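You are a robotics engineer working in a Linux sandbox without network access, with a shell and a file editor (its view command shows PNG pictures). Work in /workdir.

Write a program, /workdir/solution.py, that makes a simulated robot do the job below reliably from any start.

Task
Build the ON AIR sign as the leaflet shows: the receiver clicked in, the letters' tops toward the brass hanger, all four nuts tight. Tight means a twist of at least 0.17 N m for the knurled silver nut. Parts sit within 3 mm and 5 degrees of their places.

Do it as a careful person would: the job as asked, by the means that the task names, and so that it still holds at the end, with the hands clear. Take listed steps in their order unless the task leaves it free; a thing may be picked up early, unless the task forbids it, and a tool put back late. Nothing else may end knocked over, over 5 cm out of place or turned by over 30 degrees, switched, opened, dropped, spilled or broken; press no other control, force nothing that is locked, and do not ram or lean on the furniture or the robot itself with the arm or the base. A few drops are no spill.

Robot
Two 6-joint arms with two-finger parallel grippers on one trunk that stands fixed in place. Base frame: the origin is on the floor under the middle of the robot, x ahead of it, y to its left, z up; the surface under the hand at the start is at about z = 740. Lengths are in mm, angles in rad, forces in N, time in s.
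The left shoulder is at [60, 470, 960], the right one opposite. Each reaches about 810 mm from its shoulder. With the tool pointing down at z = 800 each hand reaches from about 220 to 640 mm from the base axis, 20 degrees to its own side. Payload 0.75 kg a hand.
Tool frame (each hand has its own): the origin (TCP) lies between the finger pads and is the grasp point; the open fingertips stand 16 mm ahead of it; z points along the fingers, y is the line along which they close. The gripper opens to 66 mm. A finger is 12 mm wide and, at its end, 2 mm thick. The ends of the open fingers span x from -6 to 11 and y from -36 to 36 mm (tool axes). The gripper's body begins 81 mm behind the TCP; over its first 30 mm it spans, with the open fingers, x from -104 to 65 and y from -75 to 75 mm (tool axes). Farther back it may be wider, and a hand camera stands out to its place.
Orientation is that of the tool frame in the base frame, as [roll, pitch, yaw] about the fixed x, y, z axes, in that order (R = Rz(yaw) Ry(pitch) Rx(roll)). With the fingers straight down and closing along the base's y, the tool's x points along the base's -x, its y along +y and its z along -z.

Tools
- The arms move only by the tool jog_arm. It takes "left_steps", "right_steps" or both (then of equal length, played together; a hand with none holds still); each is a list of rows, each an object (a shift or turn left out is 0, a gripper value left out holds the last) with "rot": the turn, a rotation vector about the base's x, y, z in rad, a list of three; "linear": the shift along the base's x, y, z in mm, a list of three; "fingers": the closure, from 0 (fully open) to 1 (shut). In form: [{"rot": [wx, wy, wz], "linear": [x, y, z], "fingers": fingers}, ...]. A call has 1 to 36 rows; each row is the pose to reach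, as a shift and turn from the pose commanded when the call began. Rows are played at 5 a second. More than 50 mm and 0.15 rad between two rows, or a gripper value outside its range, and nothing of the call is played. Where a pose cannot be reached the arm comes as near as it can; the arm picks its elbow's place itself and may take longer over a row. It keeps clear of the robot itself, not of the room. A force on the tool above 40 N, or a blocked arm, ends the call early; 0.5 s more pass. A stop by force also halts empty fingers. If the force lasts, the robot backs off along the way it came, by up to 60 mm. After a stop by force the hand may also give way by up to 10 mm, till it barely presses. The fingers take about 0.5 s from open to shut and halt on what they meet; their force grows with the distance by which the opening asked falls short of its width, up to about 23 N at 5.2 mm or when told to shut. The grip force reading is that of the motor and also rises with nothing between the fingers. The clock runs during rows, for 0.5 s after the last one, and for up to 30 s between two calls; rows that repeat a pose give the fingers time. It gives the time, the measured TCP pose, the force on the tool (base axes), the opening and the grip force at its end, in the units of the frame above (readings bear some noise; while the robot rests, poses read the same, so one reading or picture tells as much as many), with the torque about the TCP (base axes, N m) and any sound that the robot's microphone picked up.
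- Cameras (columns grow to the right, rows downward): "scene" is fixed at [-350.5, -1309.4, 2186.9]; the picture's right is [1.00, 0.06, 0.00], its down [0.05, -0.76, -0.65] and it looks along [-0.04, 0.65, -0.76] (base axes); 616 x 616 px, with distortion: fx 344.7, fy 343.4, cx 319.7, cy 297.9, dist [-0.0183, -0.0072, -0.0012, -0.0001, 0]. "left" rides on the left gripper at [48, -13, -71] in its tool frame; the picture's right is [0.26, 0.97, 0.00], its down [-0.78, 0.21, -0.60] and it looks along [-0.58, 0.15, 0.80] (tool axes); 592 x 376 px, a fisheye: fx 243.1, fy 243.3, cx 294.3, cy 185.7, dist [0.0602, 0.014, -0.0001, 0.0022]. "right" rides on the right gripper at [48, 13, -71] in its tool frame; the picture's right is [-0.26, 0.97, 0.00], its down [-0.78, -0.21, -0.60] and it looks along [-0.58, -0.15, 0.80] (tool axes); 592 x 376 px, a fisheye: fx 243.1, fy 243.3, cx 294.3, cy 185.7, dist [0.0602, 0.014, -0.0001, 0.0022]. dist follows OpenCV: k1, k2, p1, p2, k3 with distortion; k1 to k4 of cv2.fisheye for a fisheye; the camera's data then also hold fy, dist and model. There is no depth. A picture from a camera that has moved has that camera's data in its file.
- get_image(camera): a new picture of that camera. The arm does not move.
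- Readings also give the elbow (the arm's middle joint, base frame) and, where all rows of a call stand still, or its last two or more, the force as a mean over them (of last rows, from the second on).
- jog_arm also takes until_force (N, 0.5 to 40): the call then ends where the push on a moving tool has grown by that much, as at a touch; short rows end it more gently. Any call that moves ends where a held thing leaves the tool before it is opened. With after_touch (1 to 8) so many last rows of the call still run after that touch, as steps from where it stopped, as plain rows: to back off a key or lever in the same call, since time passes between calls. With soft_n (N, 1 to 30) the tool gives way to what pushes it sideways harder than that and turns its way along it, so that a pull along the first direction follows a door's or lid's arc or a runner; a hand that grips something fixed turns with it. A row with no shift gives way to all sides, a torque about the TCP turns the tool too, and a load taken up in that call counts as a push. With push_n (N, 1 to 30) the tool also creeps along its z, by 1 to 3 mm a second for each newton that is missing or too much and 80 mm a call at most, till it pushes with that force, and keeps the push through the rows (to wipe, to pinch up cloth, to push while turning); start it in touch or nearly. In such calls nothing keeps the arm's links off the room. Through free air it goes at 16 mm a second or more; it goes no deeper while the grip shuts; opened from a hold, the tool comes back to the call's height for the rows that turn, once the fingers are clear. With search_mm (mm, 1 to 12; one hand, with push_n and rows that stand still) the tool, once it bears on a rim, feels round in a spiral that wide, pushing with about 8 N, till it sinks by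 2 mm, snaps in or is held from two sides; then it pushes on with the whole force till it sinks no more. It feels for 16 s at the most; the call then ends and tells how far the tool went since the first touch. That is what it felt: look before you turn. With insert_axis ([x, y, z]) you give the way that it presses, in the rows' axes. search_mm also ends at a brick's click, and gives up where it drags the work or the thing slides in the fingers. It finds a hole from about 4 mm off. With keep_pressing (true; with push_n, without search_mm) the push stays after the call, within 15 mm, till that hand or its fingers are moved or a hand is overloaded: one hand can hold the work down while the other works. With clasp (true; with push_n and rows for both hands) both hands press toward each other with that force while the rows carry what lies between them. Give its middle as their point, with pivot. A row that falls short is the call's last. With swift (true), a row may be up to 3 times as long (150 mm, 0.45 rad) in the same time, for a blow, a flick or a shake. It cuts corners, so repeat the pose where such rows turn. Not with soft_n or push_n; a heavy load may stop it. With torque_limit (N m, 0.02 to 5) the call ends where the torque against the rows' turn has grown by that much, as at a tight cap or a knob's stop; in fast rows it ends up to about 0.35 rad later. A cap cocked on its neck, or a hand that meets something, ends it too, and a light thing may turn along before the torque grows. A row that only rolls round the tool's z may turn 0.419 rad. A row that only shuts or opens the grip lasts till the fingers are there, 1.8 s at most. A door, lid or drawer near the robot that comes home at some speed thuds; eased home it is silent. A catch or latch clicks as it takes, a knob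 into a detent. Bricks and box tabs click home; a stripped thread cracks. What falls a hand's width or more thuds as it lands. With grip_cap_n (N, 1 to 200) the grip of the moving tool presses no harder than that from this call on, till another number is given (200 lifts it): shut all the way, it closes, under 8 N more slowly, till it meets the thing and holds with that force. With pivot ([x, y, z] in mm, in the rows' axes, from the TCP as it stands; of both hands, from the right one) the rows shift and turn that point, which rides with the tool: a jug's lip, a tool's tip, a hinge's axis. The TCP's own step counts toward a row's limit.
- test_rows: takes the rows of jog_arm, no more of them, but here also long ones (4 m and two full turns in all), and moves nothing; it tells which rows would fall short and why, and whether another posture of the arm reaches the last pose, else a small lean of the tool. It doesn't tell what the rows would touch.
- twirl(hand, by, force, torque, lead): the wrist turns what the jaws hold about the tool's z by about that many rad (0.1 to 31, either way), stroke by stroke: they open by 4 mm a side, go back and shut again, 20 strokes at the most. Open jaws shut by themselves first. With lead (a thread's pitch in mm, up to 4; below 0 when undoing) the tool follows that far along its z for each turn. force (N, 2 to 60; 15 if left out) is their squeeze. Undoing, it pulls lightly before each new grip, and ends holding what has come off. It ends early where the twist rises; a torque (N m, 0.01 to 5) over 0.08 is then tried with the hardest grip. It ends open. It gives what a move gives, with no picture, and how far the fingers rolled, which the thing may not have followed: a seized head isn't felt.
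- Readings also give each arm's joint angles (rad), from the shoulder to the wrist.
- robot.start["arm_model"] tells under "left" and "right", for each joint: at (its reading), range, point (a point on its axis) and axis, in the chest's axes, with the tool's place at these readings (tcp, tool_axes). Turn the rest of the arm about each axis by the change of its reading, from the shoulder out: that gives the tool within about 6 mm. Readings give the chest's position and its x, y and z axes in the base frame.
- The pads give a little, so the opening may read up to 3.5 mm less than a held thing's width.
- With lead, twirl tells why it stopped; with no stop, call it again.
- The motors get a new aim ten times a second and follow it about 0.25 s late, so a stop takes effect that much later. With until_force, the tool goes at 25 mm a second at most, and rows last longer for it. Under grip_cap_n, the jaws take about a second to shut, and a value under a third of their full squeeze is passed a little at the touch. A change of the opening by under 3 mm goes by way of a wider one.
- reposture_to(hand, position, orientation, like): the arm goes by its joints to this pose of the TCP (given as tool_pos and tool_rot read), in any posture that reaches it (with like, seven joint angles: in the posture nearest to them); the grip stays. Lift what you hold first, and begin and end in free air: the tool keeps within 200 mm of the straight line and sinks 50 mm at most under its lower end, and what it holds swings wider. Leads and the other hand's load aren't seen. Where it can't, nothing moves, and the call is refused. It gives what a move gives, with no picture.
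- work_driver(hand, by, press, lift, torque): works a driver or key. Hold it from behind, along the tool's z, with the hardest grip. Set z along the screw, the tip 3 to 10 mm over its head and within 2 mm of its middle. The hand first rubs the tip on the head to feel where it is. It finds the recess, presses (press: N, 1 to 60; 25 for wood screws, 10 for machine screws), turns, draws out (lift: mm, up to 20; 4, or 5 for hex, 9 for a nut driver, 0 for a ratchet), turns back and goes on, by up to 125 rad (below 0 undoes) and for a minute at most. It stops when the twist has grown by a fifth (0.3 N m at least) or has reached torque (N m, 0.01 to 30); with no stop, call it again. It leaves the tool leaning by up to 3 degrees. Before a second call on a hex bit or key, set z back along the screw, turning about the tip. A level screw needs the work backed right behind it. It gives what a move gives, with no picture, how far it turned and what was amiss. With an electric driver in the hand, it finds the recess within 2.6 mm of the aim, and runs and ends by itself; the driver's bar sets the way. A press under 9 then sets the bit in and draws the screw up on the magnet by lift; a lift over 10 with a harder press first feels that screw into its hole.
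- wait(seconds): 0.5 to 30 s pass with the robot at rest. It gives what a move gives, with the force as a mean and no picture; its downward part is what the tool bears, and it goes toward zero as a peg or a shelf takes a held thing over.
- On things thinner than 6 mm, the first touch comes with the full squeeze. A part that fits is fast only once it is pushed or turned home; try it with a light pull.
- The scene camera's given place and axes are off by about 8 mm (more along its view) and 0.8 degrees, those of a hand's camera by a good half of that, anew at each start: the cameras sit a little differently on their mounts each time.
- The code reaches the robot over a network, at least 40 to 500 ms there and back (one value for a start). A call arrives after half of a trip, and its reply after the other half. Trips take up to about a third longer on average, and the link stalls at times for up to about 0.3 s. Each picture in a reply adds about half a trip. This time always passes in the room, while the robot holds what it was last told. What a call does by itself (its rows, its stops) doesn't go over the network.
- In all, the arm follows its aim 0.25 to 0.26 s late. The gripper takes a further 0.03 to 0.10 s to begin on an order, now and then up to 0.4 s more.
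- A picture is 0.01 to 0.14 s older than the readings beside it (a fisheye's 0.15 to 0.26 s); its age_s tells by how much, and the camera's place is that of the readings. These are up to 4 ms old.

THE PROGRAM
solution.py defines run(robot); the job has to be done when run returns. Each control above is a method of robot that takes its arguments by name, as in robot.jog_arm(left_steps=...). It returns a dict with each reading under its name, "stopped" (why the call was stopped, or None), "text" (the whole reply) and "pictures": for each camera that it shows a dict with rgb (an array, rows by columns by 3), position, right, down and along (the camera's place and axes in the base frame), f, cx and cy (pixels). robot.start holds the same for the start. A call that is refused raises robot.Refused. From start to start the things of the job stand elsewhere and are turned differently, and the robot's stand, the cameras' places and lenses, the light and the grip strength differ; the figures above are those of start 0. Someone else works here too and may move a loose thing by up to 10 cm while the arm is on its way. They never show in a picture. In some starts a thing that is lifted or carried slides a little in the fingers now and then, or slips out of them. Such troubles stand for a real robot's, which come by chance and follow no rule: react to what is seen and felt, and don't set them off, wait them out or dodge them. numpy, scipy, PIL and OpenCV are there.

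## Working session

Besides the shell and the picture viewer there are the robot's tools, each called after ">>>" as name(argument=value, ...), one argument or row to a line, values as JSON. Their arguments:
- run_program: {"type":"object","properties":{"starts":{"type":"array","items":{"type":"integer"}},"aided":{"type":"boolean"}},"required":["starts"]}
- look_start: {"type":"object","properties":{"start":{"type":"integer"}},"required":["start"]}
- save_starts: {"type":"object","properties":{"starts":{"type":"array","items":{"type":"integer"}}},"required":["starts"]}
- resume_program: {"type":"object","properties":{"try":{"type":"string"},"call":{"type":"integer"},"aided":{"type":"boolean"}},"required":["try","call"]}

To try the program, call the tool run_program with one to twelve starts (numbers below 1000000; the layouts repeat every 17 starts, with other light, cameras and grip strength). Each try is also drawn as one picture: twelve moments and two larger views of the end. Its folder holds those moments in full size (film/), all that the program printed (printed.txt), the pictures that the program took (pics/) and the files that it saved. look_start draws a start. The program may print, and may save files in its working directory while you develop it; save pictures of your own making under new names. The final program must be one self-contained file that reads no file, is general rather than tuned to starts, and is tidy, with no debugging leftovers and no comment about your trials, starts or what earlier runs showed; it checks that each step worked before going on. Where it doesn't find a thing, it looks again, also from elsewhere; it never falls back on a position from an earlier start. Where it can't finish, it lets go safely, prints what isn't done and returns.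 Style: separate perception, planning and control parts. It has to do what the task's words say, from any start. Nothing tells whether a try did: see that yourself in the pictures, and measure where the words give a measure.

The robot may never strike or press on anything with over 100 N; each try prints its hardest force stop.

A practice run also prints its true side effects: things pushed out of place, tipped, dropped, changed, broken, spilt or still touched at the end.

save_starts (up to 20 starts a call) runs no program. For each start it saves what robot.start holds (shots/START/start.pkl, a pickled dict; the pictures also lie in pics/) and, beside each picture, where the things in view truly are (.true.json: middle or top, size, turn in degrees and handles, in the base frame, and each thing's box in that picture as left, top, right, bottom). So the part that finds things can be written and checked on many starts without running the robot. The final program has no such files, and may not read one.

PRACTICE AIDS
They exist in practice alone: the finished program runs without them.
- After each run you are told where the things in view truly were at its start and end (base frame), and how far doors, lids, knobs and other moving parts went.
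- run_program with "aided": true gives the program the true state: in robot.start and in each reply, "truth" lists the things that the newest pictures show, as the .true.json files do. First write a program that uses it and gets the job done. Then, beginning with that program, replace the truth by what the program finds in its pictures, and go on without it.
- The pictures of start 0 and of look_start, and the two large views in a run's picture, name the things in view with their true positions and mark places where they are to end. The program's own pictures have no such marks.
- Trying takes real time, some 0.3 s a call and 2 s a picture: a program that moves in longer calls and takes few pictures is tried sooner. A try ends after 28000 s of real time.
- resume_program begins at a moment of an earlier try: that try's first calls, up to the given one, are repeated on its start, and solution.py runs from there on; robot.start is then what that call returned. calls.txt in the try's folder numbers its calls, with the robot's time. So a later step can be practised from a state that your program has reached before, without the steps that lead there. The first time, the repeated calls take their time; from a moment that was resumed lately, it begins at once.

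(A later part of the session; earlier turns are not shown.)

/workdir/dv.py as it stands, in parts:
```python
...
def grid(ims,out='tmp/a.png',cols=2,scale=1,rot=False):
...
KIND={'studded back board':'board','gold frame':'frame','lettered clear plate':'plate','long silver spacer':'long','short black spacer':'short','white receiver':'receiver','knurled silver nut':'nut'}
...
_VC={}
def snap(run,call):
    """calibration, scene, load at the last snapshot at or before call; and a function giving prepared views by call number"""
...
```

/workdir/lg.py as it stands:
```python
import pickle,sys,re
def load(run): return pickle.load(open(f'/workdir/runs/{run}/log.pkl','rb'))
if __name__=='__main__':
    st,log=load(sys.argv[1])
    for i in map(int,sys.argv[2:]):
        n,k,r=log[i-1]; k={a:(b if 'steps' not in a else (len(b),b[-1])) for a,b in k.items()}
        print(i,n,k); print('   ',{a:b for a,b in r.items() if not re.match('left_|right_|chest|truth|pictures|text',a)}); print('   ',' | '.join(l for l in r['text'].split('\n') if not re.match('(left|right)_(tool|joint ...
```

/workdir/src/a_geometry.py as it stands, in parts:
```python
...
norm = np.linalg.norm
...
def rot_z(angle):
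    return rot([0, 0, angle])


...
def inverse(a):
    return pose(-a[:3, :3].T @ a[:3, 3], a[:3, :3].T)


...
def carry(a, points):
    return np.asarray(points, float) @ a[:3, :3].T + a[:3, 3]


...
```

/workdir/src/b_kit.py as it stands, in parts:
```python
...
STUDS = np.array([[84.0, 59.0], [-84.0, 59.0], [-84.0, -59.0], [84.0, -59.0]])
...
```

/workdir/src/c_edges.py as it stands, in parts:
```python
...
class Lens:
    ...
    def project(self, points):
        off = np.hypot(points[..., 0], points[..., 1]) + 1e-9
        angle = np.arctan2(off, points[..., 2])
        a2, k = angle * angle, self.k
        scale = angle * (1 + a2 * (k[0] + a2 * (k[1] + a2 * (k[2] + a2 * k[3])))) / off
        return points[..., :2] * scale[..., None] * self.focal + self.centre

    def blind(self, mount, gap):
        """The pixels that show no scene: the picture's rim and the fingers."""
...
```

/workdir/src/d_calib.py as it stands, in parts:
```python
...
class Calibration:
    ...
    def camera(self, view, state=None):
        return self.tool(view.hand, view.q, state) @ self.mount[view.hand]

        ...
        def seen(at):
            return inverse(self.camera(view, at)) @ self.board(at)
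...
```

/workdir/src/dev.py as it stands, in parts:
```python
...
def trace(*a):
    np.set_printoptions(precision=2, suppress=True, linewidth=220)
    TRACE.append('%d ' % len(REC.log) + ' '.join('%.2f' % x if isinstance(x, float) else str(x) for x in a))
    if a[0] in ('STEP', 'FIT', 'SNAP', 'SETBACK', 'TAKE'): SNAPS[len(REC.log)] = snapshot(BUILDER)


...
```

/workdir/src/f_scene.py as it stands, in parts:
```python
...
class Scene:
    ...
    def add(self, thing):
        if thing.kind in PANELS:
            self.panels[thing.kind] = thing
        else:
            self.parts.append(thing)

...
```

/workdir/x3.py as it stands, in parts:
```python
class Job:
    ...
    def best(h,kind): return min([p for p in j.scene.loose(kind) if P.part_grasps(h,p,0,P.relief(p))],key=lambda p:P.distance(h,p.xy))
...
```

```bash
cd /workdir; cat > t28.py <<'E'
import sys
from dv import *
run=sys.argv[1]
st,log=pickle.load(open(f'runs/{run}/log.pkl','rb'))
for i in map(int,sys.argv[2:]):
    tr=log[i-1][2].get('truth') or []
    print(i,[(t['name'].split()[-2][:5]+t['name'].split()[-1][:2],*[int(v) for v in t['centre']],int(t['yaw'])) for t in tr if t['name'] in KIND])
print(log[i-1][2]['truth'][0])
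E
python3 t28.py 011_start109 550 586 587 589 590 600 612 634 645 650 693
```

```text
550 [('backbo', 331, 13, 774, -178), ('goldfr', 331, 24, 781, -178), ('clearpl', 330, 24, 806, -178), ('silvesp', 245, 80, 766, -121), ('blacksp', 249, -38, 791, 59), ('silvesp', 413, 87, 766, 92), ('blacksp', 412, 87, 791, -137), ('silvesp', 417, -30, 767, 24), ('blacksp', 416, -31, 791, -74), ('whitere', 330, 43, 763, -178), ('silvenu', 642, 167, 747, 115), ('silvenu', 370, 334, 788, 104), ('silvenu', 405, -122, 747, -180)]
586 [('backbo', 330, 14, 775, -178), ('goldfr', 329, 25, 781, -178), ('clearpl', 329, 25, 806, -178), ('silvesp', 244, 82, 766, -119), ('blacksp', 244, 81, 791, -16), ('blacksp', 247, -37, 791, 59), ('silvesp', 416, -29, 767, 25), ('blacksp', 415, -30, 791, -73), ('whitere', 329, 44, 763, -178), ('silvenu', 642, 167, 747, 115), ('silvenu', 244, 80, 818, -162)]
587 [('backbo', 329, 14, 775, -178), ('goldfr', 329, 25, 782, -178), ('clearpl', 329, 26, 806, -178), ('silvesp', 244, 83, 765, -119), ('blacksp', 244, 82, 789, -18), ('blacksp', 247, -36, 791, 60), ('silvesp', 416, -30, 768, 24), ('blacksp', 415, -29, 793, -73), ('whitere', 329, 44, 762, -178), ('silvenu', 642, 167, 747, 115), ('silvenu', 243, 83, 813, -160)]
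589 [('backbo', 327, 16, 773, -179), ('goldfr', 328, 27, 780, -179), ('clearpl', 328, 27, 805, -179), ('silvesp', 243, 85, 764, -119), ('blacksp', 242, 84, 789, -19), ('blacksp', 245, -34, 789, 60), ('silvesp', 413, -29, 767, 24), ('blacksp', 413, -28, 791, -73), ('whitere', 327, 46, 762, -179), ('silvenu', 642, 167, 747, 115), ('silvenu', 243, 82, 825, -160)]
590 [('backbo', 327, 16, 773, -179), ('goldfr', 328, 27, 780, -179), ('clearpl', 328, 27, 805, -179), ('silvesp', 243, 85, 764, -119), ('blacksp', 242, 84, 789, -19), ('blacksp', 245, -34, 789, 60), ('silvesp', 413, -29, 767, 24), ('blacksp', 413, -28, 791, -73), ('whitere', 327, 46, 762, -179), ('silvenu', 642, 167, 747, 115), ('silvenu', 243, 82, 825, -160)]
600 [('backbo', 327, 16, 773, -179), ('goldfr', 328, 27, 780, -179), ('clearpl', 328, 27, 805, -179), ('silvesp', 243, 85, 764, -119), ('blacksp', 242, 84, 789, -19), ('blacksp', 245, -34, 789, 60), ('blacksp', 409, 89, 791, -138), ('silvesp', 413, -29, 767, 24), ('blacksp', 413, -28, 791, -73), ('whitere', 327, 46, 762, -179), ('silvenu', 642, 167, 747, 115), ('silvenu', 371, -175, 747, -2), ('silvenu', 368, 333, 747, 106), ('silvenu', 405, -122, 747, -180)]
612 [('backbo', 327, 16, 773, -179), ('goldfr', 328, 27, 780, -179), ('clearpl', 328, 27, 805, -179), ('silvesp', 243, 85, 764, -119), ('blacksp', 245, -34, 789, 60), ('silvesp', 410, 89, 767, 92), ('blacksp', 409, 89, 791, -138), ('silvesp', 413, -29, 767, 24), ('blacksp', 413, -28, 791, -73), ('whitere', 327, 46, 762, -179), ('silvenu', 642, 167, 747, 115), ('silvenu', 368, 334, 787, 106), ('silvenu', 405, -122, 747, -180)]
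634 [('backbo', 328, 15, 773, -179), ('goldfr', 327, 27, 780, -179), ('clearpl', 328, 27, 805, -179), ('silvesp', 242, 85, 764, -118), ('blacksp', 242, 84, 789, -22), ('silvesp', 245, -34, 764, 44), ('blacksp', 245, -34, 789, 60), ('blacksp', 413, -29, 791, -70), ('whitere', 327, 45, 762, -178), ('silvenu', 241, 84, 811, -68)]
645 [('backbo', 316, 22, 773, -180), ('goldfr', 316, 34, 780, 180), ('clearpl', 316, 33, 805, -180), ('silvesp', 232, 93, 764, -119), ('blacksp', 231, 92, 789, -23), ('silvesp', 232, -25, 764, 43), ('blacksp', 232, -26, 789, 59), ('blacksp', 400, -25, 791, -72), ('whitere', 316, 52, 762, -180), ('silvenu', 231, 93, 806, 156)]
650 [('backbo', 316, 22, 773, -180), ('goldfr', 316, 34, 780, 180), ('clearpl', 316, 34, 805, -180), ('silvesp', 232, 94, 764, -120), ('blacksp', 231, 93, 789, -23), ('blacksp', 232, -26, 789, 58), ('blacksp', 398, 93, 791, -139), ('blacksp', 400, -25, 791, -72), ('whitere', 316, 52, 762, -180), ('silvenu', 642, 167, 747, 115), ('silvenu', 371, -175, 747, -2), ('silvenu', 231, 93, 806, 156), ('silvenu', 405, -122, 747, -180)]
693 [('backbo', 321, 22, 773, -179), ('goldfr', 321, 33, 780, -179), ('clearpl', 321, 33, 805, -179), ('blacksp', 235, 90, 789, -22), ('blacksp', 237, -28, 789, 59), ('blacksp', 403, 94, 791, -139), ('silvesp', 406, -24, 767, 23), ('blacksp', 405, -24, 791, -72), ('whitere', 320, 51, 762, -179), ('silvenu', 642, 167, 747, 115), ('silvenu', 235, 91, 807, 157), ('silvenu', 237, -27, 807, 50)]
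{'name': 'studded back board', 'centre': [321.0, 22.0, 773.0], 'size': [200.0, 174.0, 69.0], 'yaw': -179.0, 'tilt': 1, 'foot_top_z': [737.0, 809.0]}
```

View /workdir/runs/011_start109/film.png

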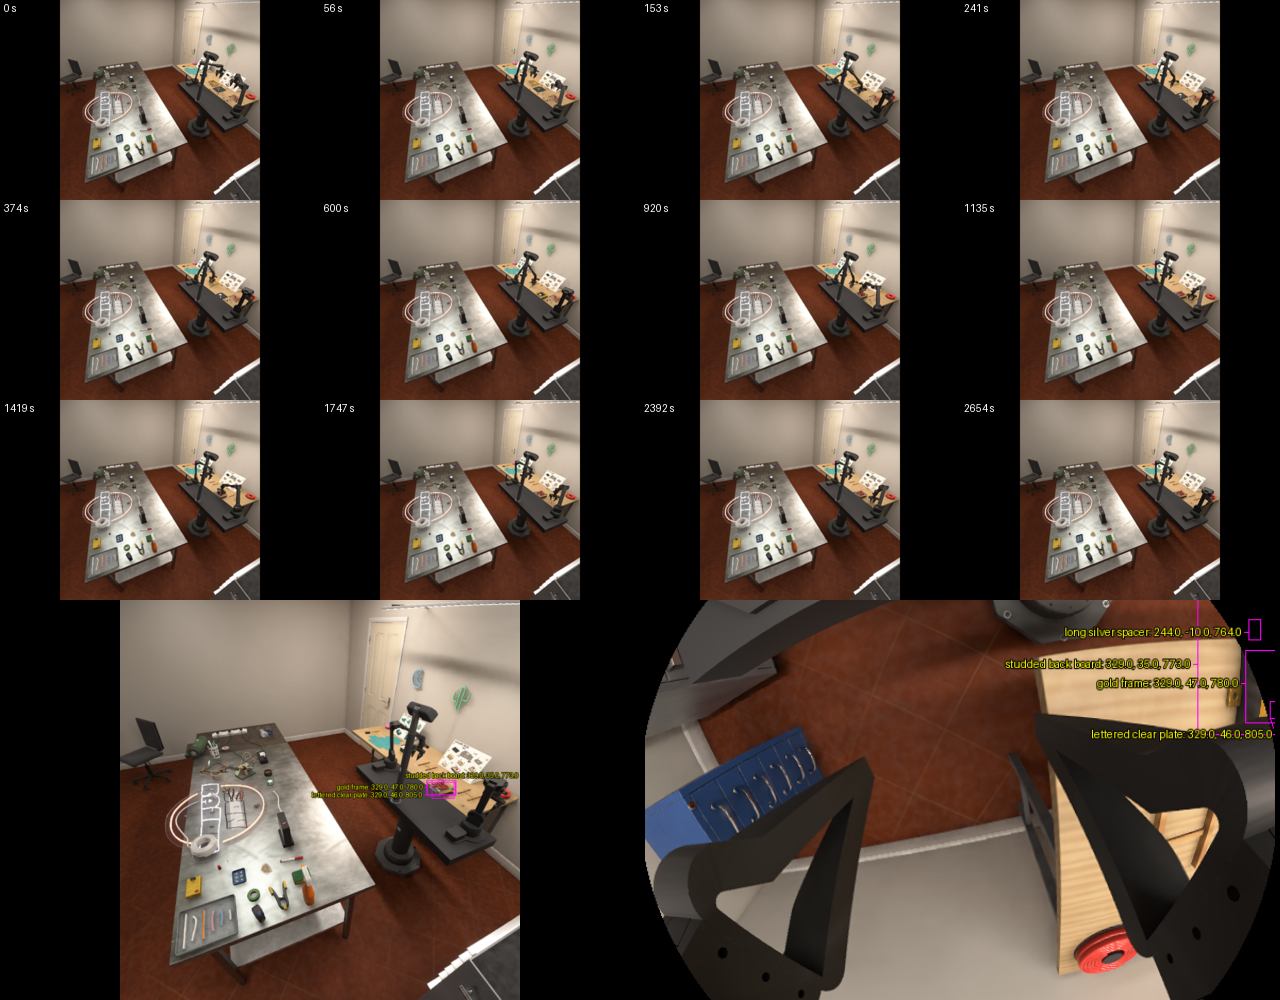

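```bash
cd /workdir; sed -n 1,80p src/e_find.py
```

```text
# =====================================================================================
# Perception: finding things on the table
# =====================================================================================

BENCH, GRID = ((160.0, -640.0), (800.0, 640.0)), 2.0


class TopView:
    """A picture redrawn as seen from straight above, for things at one height."""

    def __init__(self, view, camera, z, pitch, area=BENCH):
        xs, ys = (np.arange(area[0][i], area[1][i], pitch) for i in (0, 1))
        self.points = np.stack(np.broadcast_arrays(xs[None], ys[:, None], z), -1)
        pixels = view.lens.project(carry(inverse(camera), self.points))
        sight = camera[:3, 3] - self.points
        far = norm(sight, axis=2)
        self.colour = sample(view.image, pixels)
        self.detail = view.shows(pixels) * sight[..., 2] / far * view.lens.focal[0] / far


def table_colour(view, camera):
    top = TopView(view, camera, TABLE, 8.0, ((220, -520), (680, 520)))
    colours = top.colour[top.detail > 0.3 * top.detail.max()] + 4
    red, green, blue = colours.T
    wood = colours[(red > 1.03 * green) & (red < 1.4 * green) & (red > 1.22 * blue) & (red < 2.1 * blue) & (red > 70)]
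    return np.median(wood, axis=0) if len(wood) > 20 else np.array([200.0, 165.0, 120.0])


def tints(colour, wood):
    """Against the table's colour: lightness, greyness (0 for wood, 1 for grey, below 0 for gold), redness."""
    red, green, blue = np.moveaxis((colour + 4) / wood, -1, 0)
    return (red + green) / 2, np.log(blue / red) / np.log(wood[0] / wood[2]), np.log(red / green) / 0.6


LOOKS_LIKE = {
    "board": lambda light, grey, red: np.clip(2 * grey - 0.4, 0, 1) * np.clip(4.5 - 4 * light, 0, 1),
    "frame": lambda light, grey, red: np.maximum(np.clip(-3 * grey - 0.6, 0, 1) * (red < 0.3), np.clip(8 * light - 9, 0, 1)),
    "plate": lambda light, grey, red: np.clip(2 * red - 0.6, 0, 1) * (light > 0.3),
    "receiver": lambda light, grey, red: np.clip(2 * grey - 0.4, 0, 1) * np.clip(4 * light - 3, 0, 1),
    "rest": lambda light, grey, red: np.clip(10 * red - 0.5, 0, 1) * (red < 0.5),
    "table": lambda light, grey, red: (np.abs(grey) < 0.4) * (np.abs(red) < 0.25) * (light > 0.45) * 1.0,
}


def mosaic(views, calibration, kind, z, pitch, area=BENCH):
    """How much each spot looks like this kind of thing (NaN where unseen), and the spots' places."""
    total, weight = 0.0, 0.0
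    for view in views:
        top = TopView(view, calibration.camera(view), z, pitch, area)
        total = total + top.detail**3 * LOOKS_LIKE[kind](*tints(top.colour, view.wood))
        weight = weight + top.detail**3
    return np.where(weight > 0.005, total / (weight + 1e-12), np.nan).astype(np.float32), top.points


def stencil(kind, yaw, pitch):
    """Weights that are positive on the thing and negative on what should lie bare around it."""
    reach = {"plate": 95, "receiver": 38, "rest": 122}.get(kind, 145)
    ticks = np.arange(-(reach // pitch), reach // pitch + 1) * pitch
    local = np.stack(np.meshgrid(ticks, ticks), -1) @ rot_z(yaw)[:2, :2]

    def within(half, margin=0, centre=(0, 0)):
        return np.all(np.abs(local - centre) < np.add(half, margin), axis=-1)

    if kind == "plate":
        on, around = on_letter(local, 1.5), within((70, 62))
    elif kind == "receiver":
        on, around = within(RECEIVER), within(RECEIVER, 8)
    elif kind == "rest":
        on, around = (np.any([within(half, margin, at) for half, at in REST_BARS], axis=0) for margin in (0, 14))
    else:
        on, around = within(PANEL) & ~(within(WINDOW) & (kind == "frame")), within(PANEL, 14)
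    around = around & ~on
    return (on / on.sum() - around / around.sum()).astype(np.float32)


def spot_flat_things(views, calibration, kind, z, count, area=BENCH, near=None):
    """The likeliest poses of a board, frame, plate, rest or receiver, best first."""
    pitch = {"plate": 2.5, "receiver": 2.5}.get(kind, 4.0)
    likeness, points = mosaic(views, calibration, kind, z, pitch, area)
    likeness = np.nan_to_num(likeness, nan=0.25)
```

```bash
cd /workdir; cat > t29.py <<'E'
from dv import *
ims=[]
for s in (109,102,110,106):
    run=f'011_start{s}'
    C,sc,ld,view=snap(run,45)
    V=[view(i) for i in sorted(_VC[run]) if i<=42]
    P=np.stack(np.meshgrid(np.arange(150,460,1.),np.arange(-300,300,1.)),-1); P=np.concatenate([P,np.full(P.shape[:2]+(1,),740.)],-1)
    acc=np.zeros(P.shape); best=np.full(P.shape[:2],1e9)
    for v in V:
        cam=C.camera(v); L=carry(inverse(cam),P.reshape(-1,3)); uv=v.lens.project(L).reshape(P.shape[:2]+(2,)).astype(np.float32)
        im=cv2.remap(v.image,uv[...,0],uv[...,1],1); ok=cv2.remap((~v.blind.astype(bool)).astype(np.uint8),uv[...,0],uv[...,1],0)>0
        d=np.where(ok&(L[:,2].reshape(ok.shape)>20),norm(P[...,:2]-cam[:2,3],axis=2),1e9); m=d<best; acc[m]=im[m]; best[m]=d[m]
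    for x in (200,250): acc[::6,x-150]=(0,255,0)
    ims.append(acc)
grid(ims,cols=4)
E
python3 t29.py
```

```text
Traceback (most recent call last):
  File "/workdir/t29.py", line 6, in <module>
    V=[view(i) for i in sorted(_VC[run]) if i<=42]
                               ^^^
NameError: name '_VC' is not defined
```

```bash
cd /workdir; sed -i 's/^from dv import \*/from dv import *\nfrom dv import _VC/' t29.py; python3 t29.py
```

```text
(no output)
```

View /workdir/tmp/a.png

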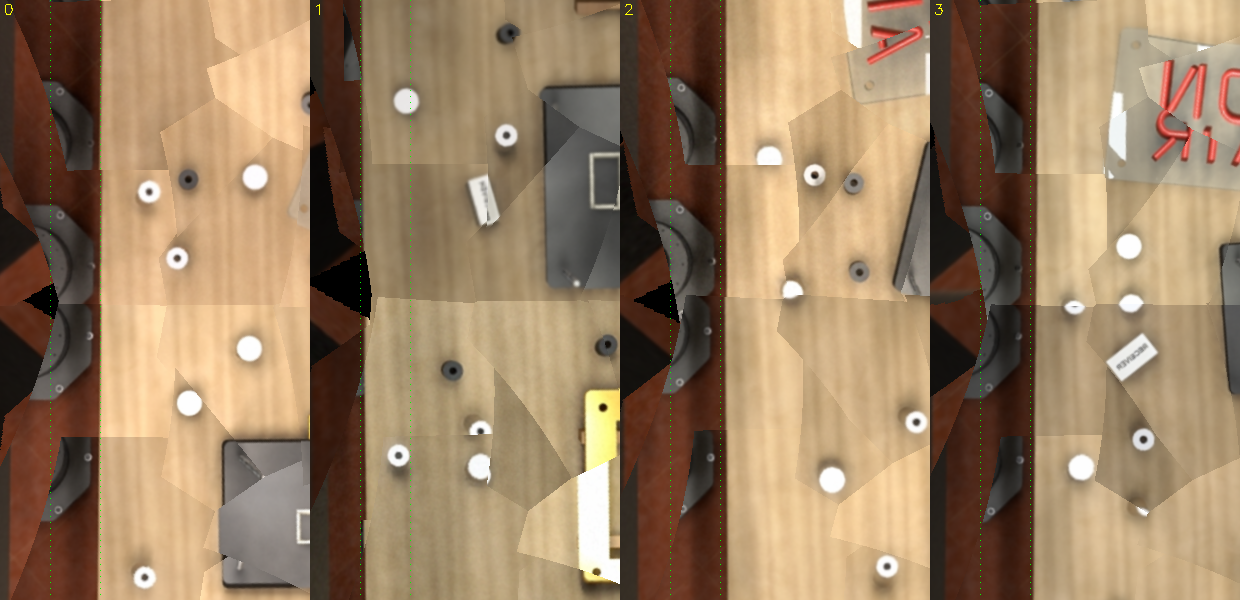

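```bash
cd /workdir; cat > t30.py <<'E'
import re,numpy as np,sys
np.set_printoptions(precision=1,suppress=True,linewidth=200)
num=lambda s:np.array([float(x) for x in s.split()])
R=sys.argv[1]
import glob
for f in sorted(glob.glob(f'runs/{R}_*/trace.txt')):
    hand=None; D={'left':[],'right':[]}
    for l in open(f):
        m=re.match(r'\d+ moved (\w+)',l)
        if m: hand=m[1]
        if ' nudge ' in l:
            a=re.findall(r'\[([^\]]*)\]',l); D[hand].append((num(a[0]),num(a[1])))
    for h,d in D.items():
        if not d: continue
        w=np.array([x[0] for x in d]); g=np.array([x[1] for x in d]); out=[]
        for j in range(6):
            m=np.abs(w[:,j])>0.7; e=((g-w)*np.sign(w))[m,j]
            out.append('%3d %4.1f±%3.1f'%(m.sum(),np.mean(e),e.std()) if m.sum()>3 else ' '*12)
        print(f[14:17],h[0],' | '.join(out))
E
python3 t30.py 011; python3 - <<'E'
import re,glob,numpy as np
for f in sorted(glob.glob('/workdir/runs/011_*/trace.txt')):
    prev=''; out=[]
    for l in open(f):
        if ' held ' in l and 'nut' not in l:
            a=re.findall(r'\[([^\]]*)\]',l); c=np.array(a[1].split(),float); r=np.array(a[2].split(),float)
            if np.linalg.norm(c)>3 or np.linalg.norm(r)>4: out.append('%s:%s %.1fmm %.1fdeg'%(l.split()[0],l.split()[2],np.linalg.norm(c),np.linalg.norm(r)))
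    print(f[-13:-10],out)
E
```

```text
102 l 148 -1.7±1.8 | 161 -7.0±5.2 | 190 -2.4±7.2 |   6 -0.9±1.3 |  66 -9.2±6.8 |   5 -3.8±2.5
102 r  30 -1.1±1.2 |  30 -1.0±3.5 |  63  0.5±3.9 |              |              |             
103 l 160 -1.5±2.7 | 212 -3.2±3.2 | 245 -2.2±6.9 |   7 -4.8±3.2 |  81 -7.4±7.2 |   6 -3.1±1.8
103 r  23 -1.2±1.1 |  29 -1.9±2.2 |  37  1.5±4.3 |              |              |             
105 l 255 -2.0±2.5 | 253 -3.6±2.9 | 309 -1.4±4.8 |  35 -3.8±3.8 | 103 -8.1±6.7 |  16 -5.5±6.8
105 r  31 -0.5±1.5 |  37 -4.6±7.3 |  47 -1.4±8.0 |              |              |             
106 l  61 -1.1±1.7 |  94 -1.8±4.8 | 106  1.2±7.9 |              |  13 -2.5±6.6 |             
106 r  32 -1.3±1.1 |  45 -1.5±2.3 |  68  0.1±4.6 |              |  10 -0.1±4.4 |   4  1.4±1.7
107 l  52 -1.1±2.1 |  71 -6.9±5.3 |  88 -2.3±6.5 |  12  0.2±5.1 |  40 -9.8±6.7 |   7  4.5±3.0
107 r 117 -1.1±1.2 | 135 -5.6±3.6 | 135 -0.9±3.6 |   8  0.5±3.3 |  24 -1.8±4.2 |             
108 l  55 -1.6±4.3 |  60 -3.8±6.7 |  82 -1.7±9.8 |              |  16 -3.2±5.2 |   5  3.5±3.3
108 r  22 -0.9±1.0 |  21 -1.5±1.6 |  51  0.4±3.7 |              |              |             
109 l  68 -1.3±2.1 |  28 -1.2±2.2 |  73  0.8±3.6 |              |   4  2.1±2.2 |             
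109 r 150 -1.9±1.3 | 210 -5.4±2.9 | 197 -0.8±4.3 |   5 -3.9±2.8 |  37 -2.9±5.8 |             
110 l  67 -1.2±1.9 |  60 -0.9±4.5 |  81  1.2±7.6 |              |  13 -1.4±5.9 |             
110 r  40 -0.7±1.7 |  33 -1.5±2.9 |  56  0.0±4.0 |              |   4  4.3±2.6 |   4 -2.9±2.9
112 l  97 -2.4±2.1 | 114 -10.3±6.6 | 146 -0.7±6.6 |              |  27 -1.2±5.6 |   4 -3.7±4.3
112 r  38 -1.2±1.4 |  36 -1.3±3.1 |  59  0.9±4.1 |              |  10 -2.6±6.1 |             
113 l  28 -1.3±1.3 |  29 -1.5±2.3 |  49  0.1±4.3 |              |   4  2.8±3.2 |             
113 r  54 -1.2±1.1 |  50 -2.6±3.3 |  80 -0.0±3.9 |   5 -2.2±3.2 |  11 -4.2±10.2 |             Traceback (most recent call last):
  File "<stdin>", line 6, in <module>
ValueError: could not convert string to float: '-4.0,'
```

```bash
cd /workdir; cat > t31.py <<'E'
import re,glob,sys
from dv import *
for f in sorted(glob.glob('runs/011_*/trace.txt')):
    run=f.split('/')[1]; L=open(f).read().split('\n'); st,log=pickle.load(open(f'runs/{run}/log.pkl','rb')); kind=None; seen=set(); out=[]
    for l in L:
        w=l.split()
        if len(w)>3 and w[1]=='FIT':
            kind=w[2]; stud=w[3]
            if out and not dup: print(run[-3:],*out)
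            out=[]
            if kind=='nut': dup=stud in seen; out=[stud]
        if len(w)>1 and w[1]=='stroke': seen.add(stud)
        if kind=='nut' and len(w)>1 and w[1]=='depths':
            a=re.findall(r'\[([^\]]*)\]',l); tr=log[int(w[0])-2][2]['truth']; bd=[t for t in tr if 'board' in t['name']]
            nuts=[t for t in tr if 'nut' in t['name'] and t['centre'][2]>811]
            t=''
            if bd and nuts:
                rel=[(rot_z(-np.radians(bd[0]['yaw']))@(np.array(n['centre'])-bd[0]['centre']))[:2]+[0,12]-STUDS[int(stud)] for n in nuts]; i=np.argmin(norm(rel,axis=1)); t='T%.0f,%d'%(norm(rel[i]),nuts[i]['centre'][2]-800)
            spun='torque_limit' in log[int(w[0])-2][1]
            out.append('%s(d%.1f a%.1f F%.0f %s)'%('*' if spun else '',float(a[0]),norm(np.array(a[1].split(),float)),float(a[2].split(',')[2]),t))
    if out and not dup: print(run[-3:],*out)
E
python3 t31.py; python3 - <<'E'
import re,glob,numpy as np
for f in sorted(glob.glob('/workdir/runs/011_*/trace.txt')):
    prev=''; out=[]
    for l in open(f):
        if l.split()[1]=='held' and 'nut' not in l:
            a=re.findall(r'\[([^\]]*)\]',l); c=np.array(a[1].split(),float); r=np.array(a[2].split(),float)
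            if np.linalg.norm(c)>3 or np.linalg.norm(r)>4: out.append('%s:%s %.1fmm %.1fdeg'%(l.split()[0],l.split()[2],np.linalg.norm(c),np.linalg.norm(r)))
    print(f[-13:-10],out)
E
```

```text
102 3 (d0.1 a1.2 F6 T1,15) *(d2.6 a1.6 F6 T0,14)
102 2
102 2 (d0.4 a1.0 F4 T1,15) *(d1.4 a1.2 F6 T1,15)
102 0 (d0.8 a0.9 F0 T0,15) *(d0.9 a1.0 F3 T1,14)
103 1 (d1.0 a1.0 F3 T1,15) *(d3.4 a1.2 F2 T0,14)
103 0 (d0.8 a0.7 F6 T1,15) *(d0.6 a1.4 F4 T1,14)
105 0 (d1.8 a0.8 F6 T0,15) *(d2.1 a0.8 F6 T0,14)
105 1 (d0.7 a0.8 F6 T0,15) *(d1.7 a0.9 F5 T0,14)
106 1 (d1.3 a1.0 F4 T1,15) *(d1.5 a0.8 F5 T1,14)
106 2 (d3.3 a1.7 F3 T1,13) (d2.9 a1.5 F3 T1,13) *(d1.7 a0.7 F1 T0,13)
106 3 (d-0.2 a1.8 F4 T2,16) (d-0.2 a1.6 F3 T3,16)
106 3 (d0.5 a1.1 F3 T1,15) *(d1.8 a1.1 F1 T1,14)
106 0 (d1.9 a1.3 F0 T0,15) *(d1.0 a0.9 F1 T0,15)
107 2 (d3.0 a0.9 F4 T1,15) *(d1.8 a1.7 F2 T1,15)
107 3 (d1.4 a1.1 F2 T0,15) *(d2.5 a1.5 F0 T0,14)
108 3 (d1.0 a0.9 F8 T0,15) *(d1.7 a1.2 F3 T1,14)
108 2 (d1.3 a0.8 F5 T1,15) *(d0.5 a0.5 F9 T1,14)
108 0 (d2.9 a1.8 F-1 T1,15) (d1.7 a1.5 F1 T1,15) *(d1.8 a1.5 F4 T1,15)
109 3 (d-1.3 a2.0 F6 T2,14) (d0.8 a1.8 F5 T1,13)
109 3 (d2.0 a1.1 F2 T1,13) *(d2.9 a1.4 F3 T1,12)
109 0 (d1.8 a0.6 F2 T3,14) *(d1.8 a0.2 F-1 T1,12)
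110 0 (d1.1 a0.7 F8 T2,15) *(d1.2 a0.8 F2 T2,14)
110 3 (d-0.9 a0.6 F5 T1,15) *(d2.4 a0.9 F3 T1,14)
110 1 (d2.5 a0.5 F-0 T1,15) *(d2.2 a0.7 F-2 T1,15)
110 2 (d1.7 a1.5 F4 T1,15) *(d2.5 a1.4 F2 T1,14)
112 2 (d-0.2 a0.7 F1 T1,15) *(d1.3 a1.3 F1 T1,15)
112 3 (d-0.4 a2.8 F7 T3,16) (d2.2 a0.6 F3 T0,15) *(d2.7 a1.2 F7 T1,14)
113 3 (d0.5 a2.2 F5 T2,16) (d0.5 a1.9 F10 T2,16) (d1.3 a0.8 F4 T0,15) *(d2.1 a1.2 F4 T0,14)
113 2 (d-0.4 a0.8 F7 T1,15) *(d2.0 a1.3 F4 T1,15)
113 0 (d1.2 a0.6 F4 T1,15) *(d1.5 a0.6 F3 T1,14)
102 []
103 ['322:frame 3.1mm 3.0deg', '448:short 1.3mm 6.3deg']
105 []
106 ['439:receiver 1.0mm 4.3deg', '800:receiver 1.0mm 4.6deg', '803:receiver 0.6mm 4.5deg']
107 ['158:receiver 1.3mm 6.1deg']
108 []
109 ['279:long 4.0mm 5.4deg']
110 []
112 ['51:receiver 4.1mm 5.8deg', '53:receiver 4.5mm 6.8deg', '312:frame 3.0mm 0.5deg']
113 []
```

```bash
cd /workdir; grep -E "^(4[4-9]|5[0-9]|6[0-9]) " runs/011_start112/trace.txt | grep -v -E " (nudge|moved|board) " | cut -c1-130 | head -24; python3 t28.py 011_start112 48 49 50 51 52 53 54 55 | grep -o "^[0-9]*\|('whitere[^)]*)" | tr '\n' ' '; echo; grep -E "^(26[5-9]|27[0-9]|28[0-9]) " runs/011_start109/trace.txt | grep -v -E " (nudge|moved|board) " | cut -c1-130 | head -20; echo;  grep -E "^(2[45][0-9]|26[0-9]) " runs/011_start105/trace.txt | grep -v -E " (nudge|board) " | cut -c1-150 | tail -22
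```

```text
44 part receiver 60 1.00 [ 0.97 -0.81  0.18]
46 part receiver 60 1.00 [ 0.19 -0.13  0.72]
48 part receiver 60 0.72 [-0.18  0.14 -0.21]
49 grip receiver 22.80 24.00
51 held receiver 36 0.64 [6.73 0.76 6.81] [ 3.92 -0.76  0.87] [ 1.46 -5.65 -0.23]
53 held receiver 35 0.97 [ 2.34 -0.12  7.49] [-4.44  0.85 -0.25] [-3.28  5.91  1.09]
55 put [ 0.75 -1.44  0.2 ] 0.15
58 part receiver 60 1.00 [-0.3   0.45 -0.67]
58 TAKE nut left [297.93 152.05] lean 0.00 cost 0.00
61 part nut 36 1.00 [ 1.69  0.35 -0.19]
63 part nut 36 0.97 [ 0.04 -0.2  -0.36]
65 part nut 36 0.97 [ 0.02 -0.08 -0.37]
68 part nut 36 0.92 [ 0.12 -0.53 -0.31]
48 ('whitere', 281, -41, 748, -26) 49 ('whitere', 281, -40, 749, -26) 50 ('whitere', 282, -39, 789, -26) 51 ('whitere', 281, -40, 789, -26) 52 ('whitere', 267, -185, 773, 61) 53 ('whitere', 267, -186, 773, 61) 54 ('whitere', 268, -190, 753, 60) 55 ('whitere', 267, -192, 749, 60) 
268 held long 44 0.98 [3.15 0.04 2.7 ] [0.02 0.02 0.  ] [ 0. -0.  0.]
272 held long 43 0.98 [3.17 0.02 2.69] [-0.03 -0.02  0.01] [ 0. -0.  0.]
275 aim long 3 h 3.4 [ 0.39 -1.12  0.  ] yaw 0.94
277 held long 44 0.98 [3.12 0.07 2.74] [ 0.07  0.03 -0.06] [ 0. -0. -0.]
277 depths [-0.38] aside [ 0.52 -2.83] F [1.9, -1.0, 3.6]
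278 jog left {'push_n': 9, 'search_mm': 3, 'insert_axis': [0, 0, -1]} [407.84  93.13 776.48] [-0.7, 1.4, 1.4] 17.40 the left tool 
279 held long 42 0.64 [ 2.94  0.04 -1.24] [ 0.17 -0.07  3.98] [-1.85 -5.12  0.  ]
279 depths [56.24] aside [-1.36 -0.68] F [-0.7, 1.4, 1.4]
281 held long 41 0.80 [ 3.7  -0.05 -2.58] [-0.63  0.06  1.41] [ 1.    1.43 -0.  ]
281 depths [55.33] aside [ 0.67 -0.57] F [3.1, -4.6, 1.5]
286 seated long 2 56 0.93 [-0.44  0.45  0.06]
286 STEP long [1] t 491.30
286 TAKE long right [ 293.75 -103.11] lean 0.00 cost 0.00
289 part long 50 1.00 [ 0.35 -0.17  0.18]

246 seated long 2 69 0.72 [ 0.54 -0.25  0.21]
246 STEP long [3] t 425.90
246 TAKE long right [598.06 -51.08] lean 0.76 cost 0.52
247 moved right [593.66 -53.62 836.55] by 312.26 miss [ 0.83 -2.2  -1.94] [0.16 0.57 0.07]
248 part long 50 1.00 [ 1.25  1.6  -0.58]
249 moved right [594.92 -52.02 801.55] by 32.83 miss [ 0.53 -0.84 -0.91] [ 0.11  0.47 -0.  ]
250 part long 50 1.00 [-0.07 -0.28 -0.7 ]
251 moved right [594.85 -52.3  766.55] by 33.86 miss [-1.87 -0.02 -0.17] [-0.06  0.24  0.36]
252 part long 50 0.58 [0.71 0.08 0.12]
255 part long 50 0.62 [-0.63 -0.11 -0.28]
256 grip long 17.80 19.00
257 moved right [594.5  -52.41 806.68] by 40.00 miss [-1.84 -1.15 -3.92] [ 0.04  0.47 -0.4 ]
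258 held long 51 0.98 [-2.48  0.09  4.9 ] [-0.32 -0.07 -0.13] [0. 0. 0.]
259 moved right [245.49 179.47 791.81] by 530.23 miss [-2.23  2.59 22.17] [ 0.04  0.13 -0.18]
260 held long 51 0.90 [-2.51  0.08  4.96] [ 0.06  0.03 -0.02] [ 0.  0. -0.]
261 moved right [245.45 179.41 769.83] by 44.15 miss [-2.27  2.73 43.96] [-0.02  0.02 -0.17]
262 put [-1.44 -0.99 43.34] 1.16
264 moved right [244.7  176.   848.32] by 40.00 miss [ 0.78  3.42 27.5 ] [-0.56 -1.51  0.84]
265 part long 8 0.00 [ 8.17 -1.49  0.  ]
265 SETBACK the long silver spacer didn't stay where it was put t 453.20
267 moved right [ 280. -400.  930.] by 674.51 miss [-0.91  1.38 17.87] [-0.65 -0.91  0.53]
268 moved left [324.73  28.18 915.  ] by 403.39 miss [-0.07  0.7  -0.6 ] [ 0.07  0.02 -0.27]
```

```bash
cd /workdir; python3 lg.py 011_start105 259 261 262 | cut -c1-700; python3 t28.py 011_start105 262 263 264 270 272 | cut -c1-400; grep -h " moved " runs/011_*/trace.txt | python3 -c "
import sys,re,numpy as np
n=0
for l in sys.stdin:
    a=re.findall(r'\[([^\]]*)\]',l); m=np.array(a[1].split(),float); p=np.array(a[0].split(),float); n+=1
    if np.linalg.norm(m)>7 and (p[2]<815 or p[2]>862): print(l[:120].strip())
print(n)" | head -20
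```

```text
259 jog_arm {'right_steps': (21, {'linear': [-351.53989540245476, 234.66122381297492, -12.588015202323845], 'rot': [0.013699667941469268, -0.0013250719748404724, 0.5180678678716372]})}
    {'stopped': None, 't': 446.9, 'right hand out of reach, approached as far as the arm can': "row 16 (row 16: the arm would meet the robot's body; short by 6.0 mm and 0.0 rad)", "right joints allow a turn about the tool's z of": [0.0, -0.349]}
    t: 446.9 | left_wrist_force: [-0.1, -1.3, -0.3] | left_moment: [0.0, 0.0, 0.03] | left_finger_gap: 65.9 | left_finger_force: 0.2 | right_wrist_force: [0.7, 1.6, 3.4] | right_moment: [-0.15, -0.01, -0.03] | right_finger_gap: 17.8 | right_finger_force: 32.8 | right hand out of reach, approached as far as the arm can: row 16 (row 16: the arm would meet the robot's body; short by 6.0 mm and 0.0 rad) | right joints allow a turn about the tool's z of: [0.0, -0.349]
261 jog_arm {'right_steps': (12, {'linear': [0.9941569146369886, -0.6448844425796096, -33.12138337422846], 'rot': [0.003309913163257006, 0.004036004689670478, -0.0018115507680341127]})}
    {'stopped': None, 't': 448.0, 'right hand out of reach, approached as far as the arm can': "row 1 (row 1: the arm would meet the robot's body; short by 5.0 mm and 0.017 rad)", "right joints allow a turn about the tool's z of": [0.0, -0.349]}
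    t: 448.0 | left_wrist_force: [-0.5, 0.3, 0.9] | left_moment: [0.01, 0.01, 0.03] | left_finger_gap: 65.9 | left_finger_force: 0.1 | right_wrist_force: [0.5, 0.0, 2.5] | right_moment: [-0.15, 0.0, -0.02] | right_finger_gap: 17.8 | right_finger_force: 32.4 | right hand out of reach, approached as far as the arm can: row 1 (row 1: the arm would meet the robot's body; short by 5.0 mm and 0.017 rad) | right joints allow a turn about the tool's z of: [0.0, -0.349]
262 jog_arm {'right_steps': (8, {'linear': [-3.065457429780423, -11.358213683019216, -33.5350357905495], 'rot': [-0.07361814239109268, 0.014561755956307721, -0.004608492178691085]})}
    {'stopped': None, 't': 449.0, 'right hand out of reach, approached as far as the arm can': "row 2 (row 2: the arm would meet the robot's body; short by 8.0 mm and 0.017 rad)", "right joints allow a turn about the tool's z of": [0.0, -0.349]}
    t: 449.0 | left_wrist_force: [-0.7, -0.3, 0.0] | left_moment: [0.02, 0.02, 0.05] | left_finger_gap: 65.9 | left_finger_force: 0.1 | right_wrist_force: [1.9, 10.6, 0.6] | right_moment: [-0.32, 0.37, -0.15] | right_finger_gap: 17.8 | right_finger_force: 33.4 | right hand out of reach, approached as far as the arm can: row 2 (row 2: the arm would meet the robot's body; short by 8.0 mm and 0.017 rad) | right joints allow a turn about the tool's z of: [0.0, -0.349]
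262 [('backbo', 327, 5, 774, 85), ('goldfr', 495, 290, 757, -90), ('clearpl', 460, -316, 762, 33), ('silvesp', 392, -84, 766, -40), ('silvesp', 248, 180, 796, 108), ('blacksp', 292, -209, 747, 111), ('silvesp', 288, 92, 766, -155), ('blacksp', 362, 271, 747, 71), ('silvesp', 274, -75, 766, -100), ('blacksp', 236, -122, 747, 19), ('whitere', 357, 2, 763, -95), ('silvenu', 271, 239, 747, 46), ('silv
263 [('backbo', 327, 5, 774, 85), ('goldfr', 495, 290, 757, -90), ('clearpl', 460, -316, 762, 33), ('silvesp', 392, -84, 766, -40), ('silvesp', 248, 180, 752, 108), ('blacksp', 292, -209, 747, 111), ('silvesp', 288, 92, 766, -155), ('blacksp', 362, 271, 747, 71), ('silvesp', 274, -75, 766, -100), ('blacksp', 236, -122, 747, 19), ('whitere', 357, 2, 763, -95), ('silvenu', 271, 239, 747, 46), ('silv
264 [('backbo', 327, 5, 774, 85), ('goldfr', 495, 290, 757, -90), ('clearpl', 460, -316, 762, 33), ('silvesp', 392, -84, 766, -40), ('silvesp', 248, 180, 752, 108), ('blacksp', 292, -209, 747, 111), ('silvesp', 288, 92, 766, -155), ('blacksp', 362, 271, 747, 71), ('silvesp', 274, -75, 766, -100), ('blacksp', 236, -122, 747, 19), ('whitere', 357, 2, 763, -95), ('silvenu', 271, 239, 747, 46), ('silv
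270 [('backbo', 327, 5, 774, 85), ('goldfr', 495, 290, 757, -90), ('clearpl', 460, -316, 762, 33), ('silvesp', 392, -84, 766, -40), ('blacksp', 437, 433, 747, -90), ('silvesp', 248, 180, 752, 108), ('silvesp', 288, 92, 766, -155), ('blacksp', 362, 271, 747, 71), ('silvesp', 274, -75, 766, -100), ('blacksp', 236, -122, 747, 19), ('whitere', 357, 2, 763, -95), ('silvenu', 271, 239, 747, 46), ('silve
272 [('backbo', 327, 5, 774, 85), ('goldfr', 495, 290, 757, -90), ('clearpl', 460, -316, 762, 33), ('blacksp', 437, 433, 747, -90), ('silvesp', 248, 180, 752, 108), ('blacksp', 292, -209, 747, 111), ('silvesp', 288, 92, 766, -155), ('blacksp', 362, 271, 747, 71), ('silvesp', 274, -75, 766, -100), ('blacksp', 236, -122, 747, 19), ('whitere', 357, 2, 763, -95), ('silvenu', 271, 239, 747, 46), ('silv
{'name': 'studded back board', 'centre': [327.0, 5.0, 774.0], 'size': [200.0, 174.0, 69.0], 'yaw': 85.0, 'tilt': 0, 'foot_top_z': [740.0, 809.0]}
118 moved right [308.9  -15.39 770.85] by 164.25 miss [11.14 -8.15  0.03] [0.48 0.42 1.28]
119 moved right [352.51 -16.05 773.79] by 180.72 miss [10.33 -5.79  0.73] [ 0.73 -0.61  0.82]
80 moved left [342.95  -1.53 772.9 ] by 144.77 miss [15.26  7.81  0.6 ] [-0.81 -0.15 -0.99]
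213 moved left [ 262.47 -157.62  769.41] by 23.23 miss [4.5  0.31 7.02] [-0.1  -0.4  -0.73]
259 moved right [245.49 179.47 791.81] by 530.23 miss [-2.23  2.59 22.17] [ 0.04  0.13 -0.18]
261 moved right [245.45 179.41 769.83] by 44.15 miss [-2.27  2.73 43.96] [-0.02  0.02 -0.17]
267 moved right [ 280. -400.  930.] by 674.51 miss [-0.91  1.38 17.87] [-0.65 -0.91  0.53]
384 moved right [ 236.43 -118.86  783.85] by 54.36 miss [-1.08  0.02 14.13] [-0.31 -0.15  0.24]
386 moved right [ 236.27 -119.21  759.85] by 37.53 miss [-2.72 -4.02  5.32] [-0.14  0.64  0.13]
737 moved left [300.34 153.15 783.13] by 288.29 miss [ -8.06   4.35 -12.11] [2.2  0.84 0.54]
739 moved left [300.46 153.09 760.91] by 13.81 miss [-4.96  3.97 -3.16] [1.34 0.9  0.19]
781 moved left [295.12 157.63 782.98] by 282.90 miss [ -5.49   6.47 -10.52] [1.71 0.85 0.16]
130 moved right [325.46 -21.98 774.71] by 216.69 miss [13.7 -3.   0. ] [ 1.27 -0.49  1.12]
123 moved left [309.03  -0.26 773.12] by 138.73 miss [11.49  6.77 -0.22] [-0.15  0.16 -1.04]
159 moved right [318.25  16.24 794.14] by 13.70 miss [-28.57   8.13  -6.05] [-1.3   1.04 -2.34]
89 moved right [320.37   1.65 771.67] by 79.74 miss [12.91 -7.5  -0.36] [0.7  0.77 1.05]
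248 moved left [552.64 -24.23 807.21] by 40.00 miss [-4.13  2.91 -7.38] [0.22 1.05 0.26]
738 moved left [316.18 373.41 774.1 ] by 691.77 miss [ 9.6   7.63 -2.4 ] [ 0.23  0.15 -0.82]
105 moved left [316.74  37.67 771.14] by 248.19 miss [14.35  8.74  1.27] [-0.2  -0.5  -1.45]
124 moved right [528.58 -46.93 773.31] by 17.73 miss [2.07 3.   7.66] [-0.32 -0.68 -0.06]
```

```bash
cd /workdir; cat > t32.py <<'E'
import glob,re
from dv import *
for f in sorted(glob.glob('runs/0*/log.pkl')):
    run=f.split('/')[1]
    if int(run[:3])<6: continue
    try: st,log=pickle.load(open(f,'rb'))
    except Exception as e: continue
    n=0
    for i,(nm,k,r) in enumerate(log):
        for key in r:
            if 'out of reach' in key and n<5:
                h=key.split()[0]; R=Rotation.from_euler('xyz',r[h+'_tool_rot']).as_matrix(); n+=1
                print(run,i+1,h,r[h+'_tool_pos'],'z',R[:,2].round(2),'x',R[:,0].round(2),'elbow',r[h+'_elbow'],'q',np.round(r[h+'_joint angles'],1)[[3,5,6]],str(r[key])[:95])
E
python3 t32.py
```

```text
007_start23 707 right [356.5, -131.4, 805.3] z [-0.11 -0.05 -0.99] x [ 0.63  0.77 -0.11] elbow [210.1, -306.1, 1170.2] q [1.5 1.1 3.1] row 4 (row 4: joint 6 at its end (1 is at the shoulder); short by 10.0 mm and 0.017 rad)
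007_start57 888 right [356.8, -127.3, 829.1] z [-0.07 -0.07 -0.99] x [ 0.6  0.8 -0.1] elbow [201.1, -309.1, 1178.1] q [1.5 1.1 3.1] row 8 (row 8: joint 6 at its end (1 is at the shoulder); short by 9.0 mm and 0.017 rad)
007_start6 798 right [359.9, -134.7, 805.5] z [-0.09 -0.04 -1.  ] x [ 0.63  0.77 -0.08] elbow [209.0, -310.0, 1173.9] q [1.6 1.1 3.1] row 4 (row 4: joint 6 at its end (1 is at the shoulder); short by 11.0 mm and 0.017 rad)
008_start13 181 left [237.9, 216.1, 805.5] z [ 0.03 -0.   -1.  ] x [-0.45  0.89 -0.02] elbow [128.0, 370.0, 1241.0] q [ 2.3  0.6 -0.1] row 2 (row 2: the arm would meet the robot's body; short by 4.0 mm and 0.0 rad)
008_start3 342 right [238.0, -119.1, 796.4] z [ 0.02 -0.02 -1.  ] x [-0.45 -0.89  0.01] elbow [140.0, -306.9, 1206.0] q [1.9 0.8 0. ] row 4 (row 4: the arm would meet the robot's body; short by 10.0 mm and 0.0 rad)
008_start3 344 right [235.9, -123.4, 763.2] z [ 0.01 -0.03 -1.  ] x [-0.44 -0.9   0.02] elbow [148.0, -291.1, 1192.0] q [1.9 0.7 0. ] row 7 (row 7: the arm would meet the robot's body; short by 3.0 mm and 0.0 rad)
008_start3 345 right [235.9, -123.6, 763.1] z [ 0.01 -0.03 -1.  ] x [-0.44 -0.9   0.02] elbow [148.0, -291.1, 1192.0] q [1.9 0.7 0. ] row 1 (row 1: the arm would meet the robot's body; short by 4.0 mm and 0.0 rad)
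008_start3 346 right [235.8, -123.7, 762.9] z [ 0.01 -0.03 -1.  ] x [-0.44 -0.9   0.02] elbow [148.0, -291.1, 1192.0] q [1.9 0.7 0. ] row 1 (row 1: the arm would meet the robot's body; short by 5.0 mm and 0.0 rad)
008_start3 347 right [235.8, -123.9, 762.8] z [ 0.01 -0.03 -1.  ] x [-0.44 -0.9   0.02] elbow [148.0, -291.1, 1192.0] q [1.9 0.7 0. ] row 1 (row 1: the arm would meet the robot's body; short by 4.0 mm and 0.0 rad)
011_start105 214 left [266.7, -159.0, 774.1] z [ 0.28 -0.49 -0.83] x [-0.46  0.68 -0.56] elbow [137.1, 197.1, 1073.9] q [1.  0.5 0.5] row 2 (row 2: the arm would meet the robot's body; short by 5.0 mm and 0.0 rad)
011_start105 259 right [242.4, 182.9, 811.7] z [ 0.35  0.6  -0.72] x [-0.31 -0.65 -0.69] elbow [117.0, -199.0, 1089.9] q [1.1 0.4 0.7] row 16 (row 16: the arm would meet the robot's body; short by 6.0 mm and 0.0 rad)
011_start105 261 right [242.3, 183.0, 811.5] z [ 0.35  0.6  -0.72] x [-0.31 -0.65 -0.69] elbow [117.0, -199.0, 1089.9] q [1.1 0.4 0.7] row 1 (row 1: the arm would meet the robot's body; short by 5.0 mm and 0.017 rad)
011_start105 262 right [243.2, 179.3, 808.0] z [ 0.35  0.58 -0.73] x [-0.33 -0.65 -0.68] elbow [117.0, -199.0, 1089.9] q [1.1 0.4 0.7] row 2 (row 2: the arm would meet the robot's body; short by 8.0 mm and 0.017 rad)
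011_start105 384 right [237.4, -120.4, 795.5] z [ 0.02 -0.02 -1.  ] x [-0.45 -0.9   0.01] elbow [140.1, -308.1, 1207.2] q [1.9 0.8 0. ] row 4 (row 4: the arm would meet the robot's body; short by 4.0 mm and 0.0 rad)
011_start112 447 left [252.3, -138.9, 789.6] z [ 0.38 -0.17 -0.91] x [-0.79  0.45 -0.41] elbow [119.1, 181.1, 1040.9] q [0.7 1.1 1. ] row 17 (row 17: the arm would meet the robot's body; short by 3.0 mm and 0.0 rad)
011_start112 449 left [252.4, -138.9, 789.4] z [ 0.38 -0.17 -0.91] x [-0.79  0.45 -0.41] elbow [119.1, 181.1, 1040.9] q [0.7 1.1 1. ] row 1 (row 1: the arm would meet the robot's body; short by 5.0 mm and 0.0 rad)
011_start112 450 left [252.2, -135.2, 788.8] z [ 0.38 -0.16 -0.91] x [-0.8   0.44 -0.41] elbow [118.1, 181.9, 1044.2] q [0.7 1.1 1. ] row 2 (row 2: the arm would meet the robot's body; short by 7.0 mm and 0.017 rad)
011_start112 457 right [238.6, -134.5, 798.1] z [ 0.02  0.04 -1.  ] x [-0.46 -0.89 -0.05] elbow [138.0, -323.9, 1217.1] q [ 2.   0.7 -0. ] row 4 (row 4: the arm would meet the robot's body; short by 10.0 mm and 0.0 rad)
011_start112 530 right [237.3, 148.0, 765.1] z [-0.06  0.33 -0.94] x [ 0.28 -0.9  -0.34] elbow [155.9, -190.0, 1038.1] q [ 0.7  1.  -0.7] row 5 (row 5: the arm would meet the robot's body; short by 3.0 mm and 0.0 rad)
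```

```bash
cd /workdir; python3 - <<'E'
import cv2,numpy as np
a=cv2.imread('start0/pics/000_scene.png'); import glob
f=sorted(glob.glob('runs/011_start105/film/*'))
print(f)
b=cv2.imread(f[3]); print(b.shape)
cv2.imwrite('tmp/a.png',np.hstack([cv2.resize(x[130:400,330:616],None,fx=2.2,fy=2.2,interpolation=cv2.INTER_CUBIC) for x in (a,cv2.resize(b,(616,616)))]))
E
```

```text
['runs/011_start105/film/00_0s.png', 'runs/011_start105/film/01_58s.png', 'runs/011_start105/film/02_131s.png', 'runs/011_start105/film/03_263s.png', 'runs/011_start105/film/04_420s.png', 'runs/011_start105/film/05_647s.png', 'runs/011_start105/film/06_886s.png', 'runs/011_start105/film/07_1092s.png', 'runs/011_start105/film/08_1345s.png', 'runs/011_start105/film/09_1853s.png', 'runs/011_start105/film/10_2279s.png', 'runs/011_start105/film/11_2707s.png']
(400, 640, 3)
```

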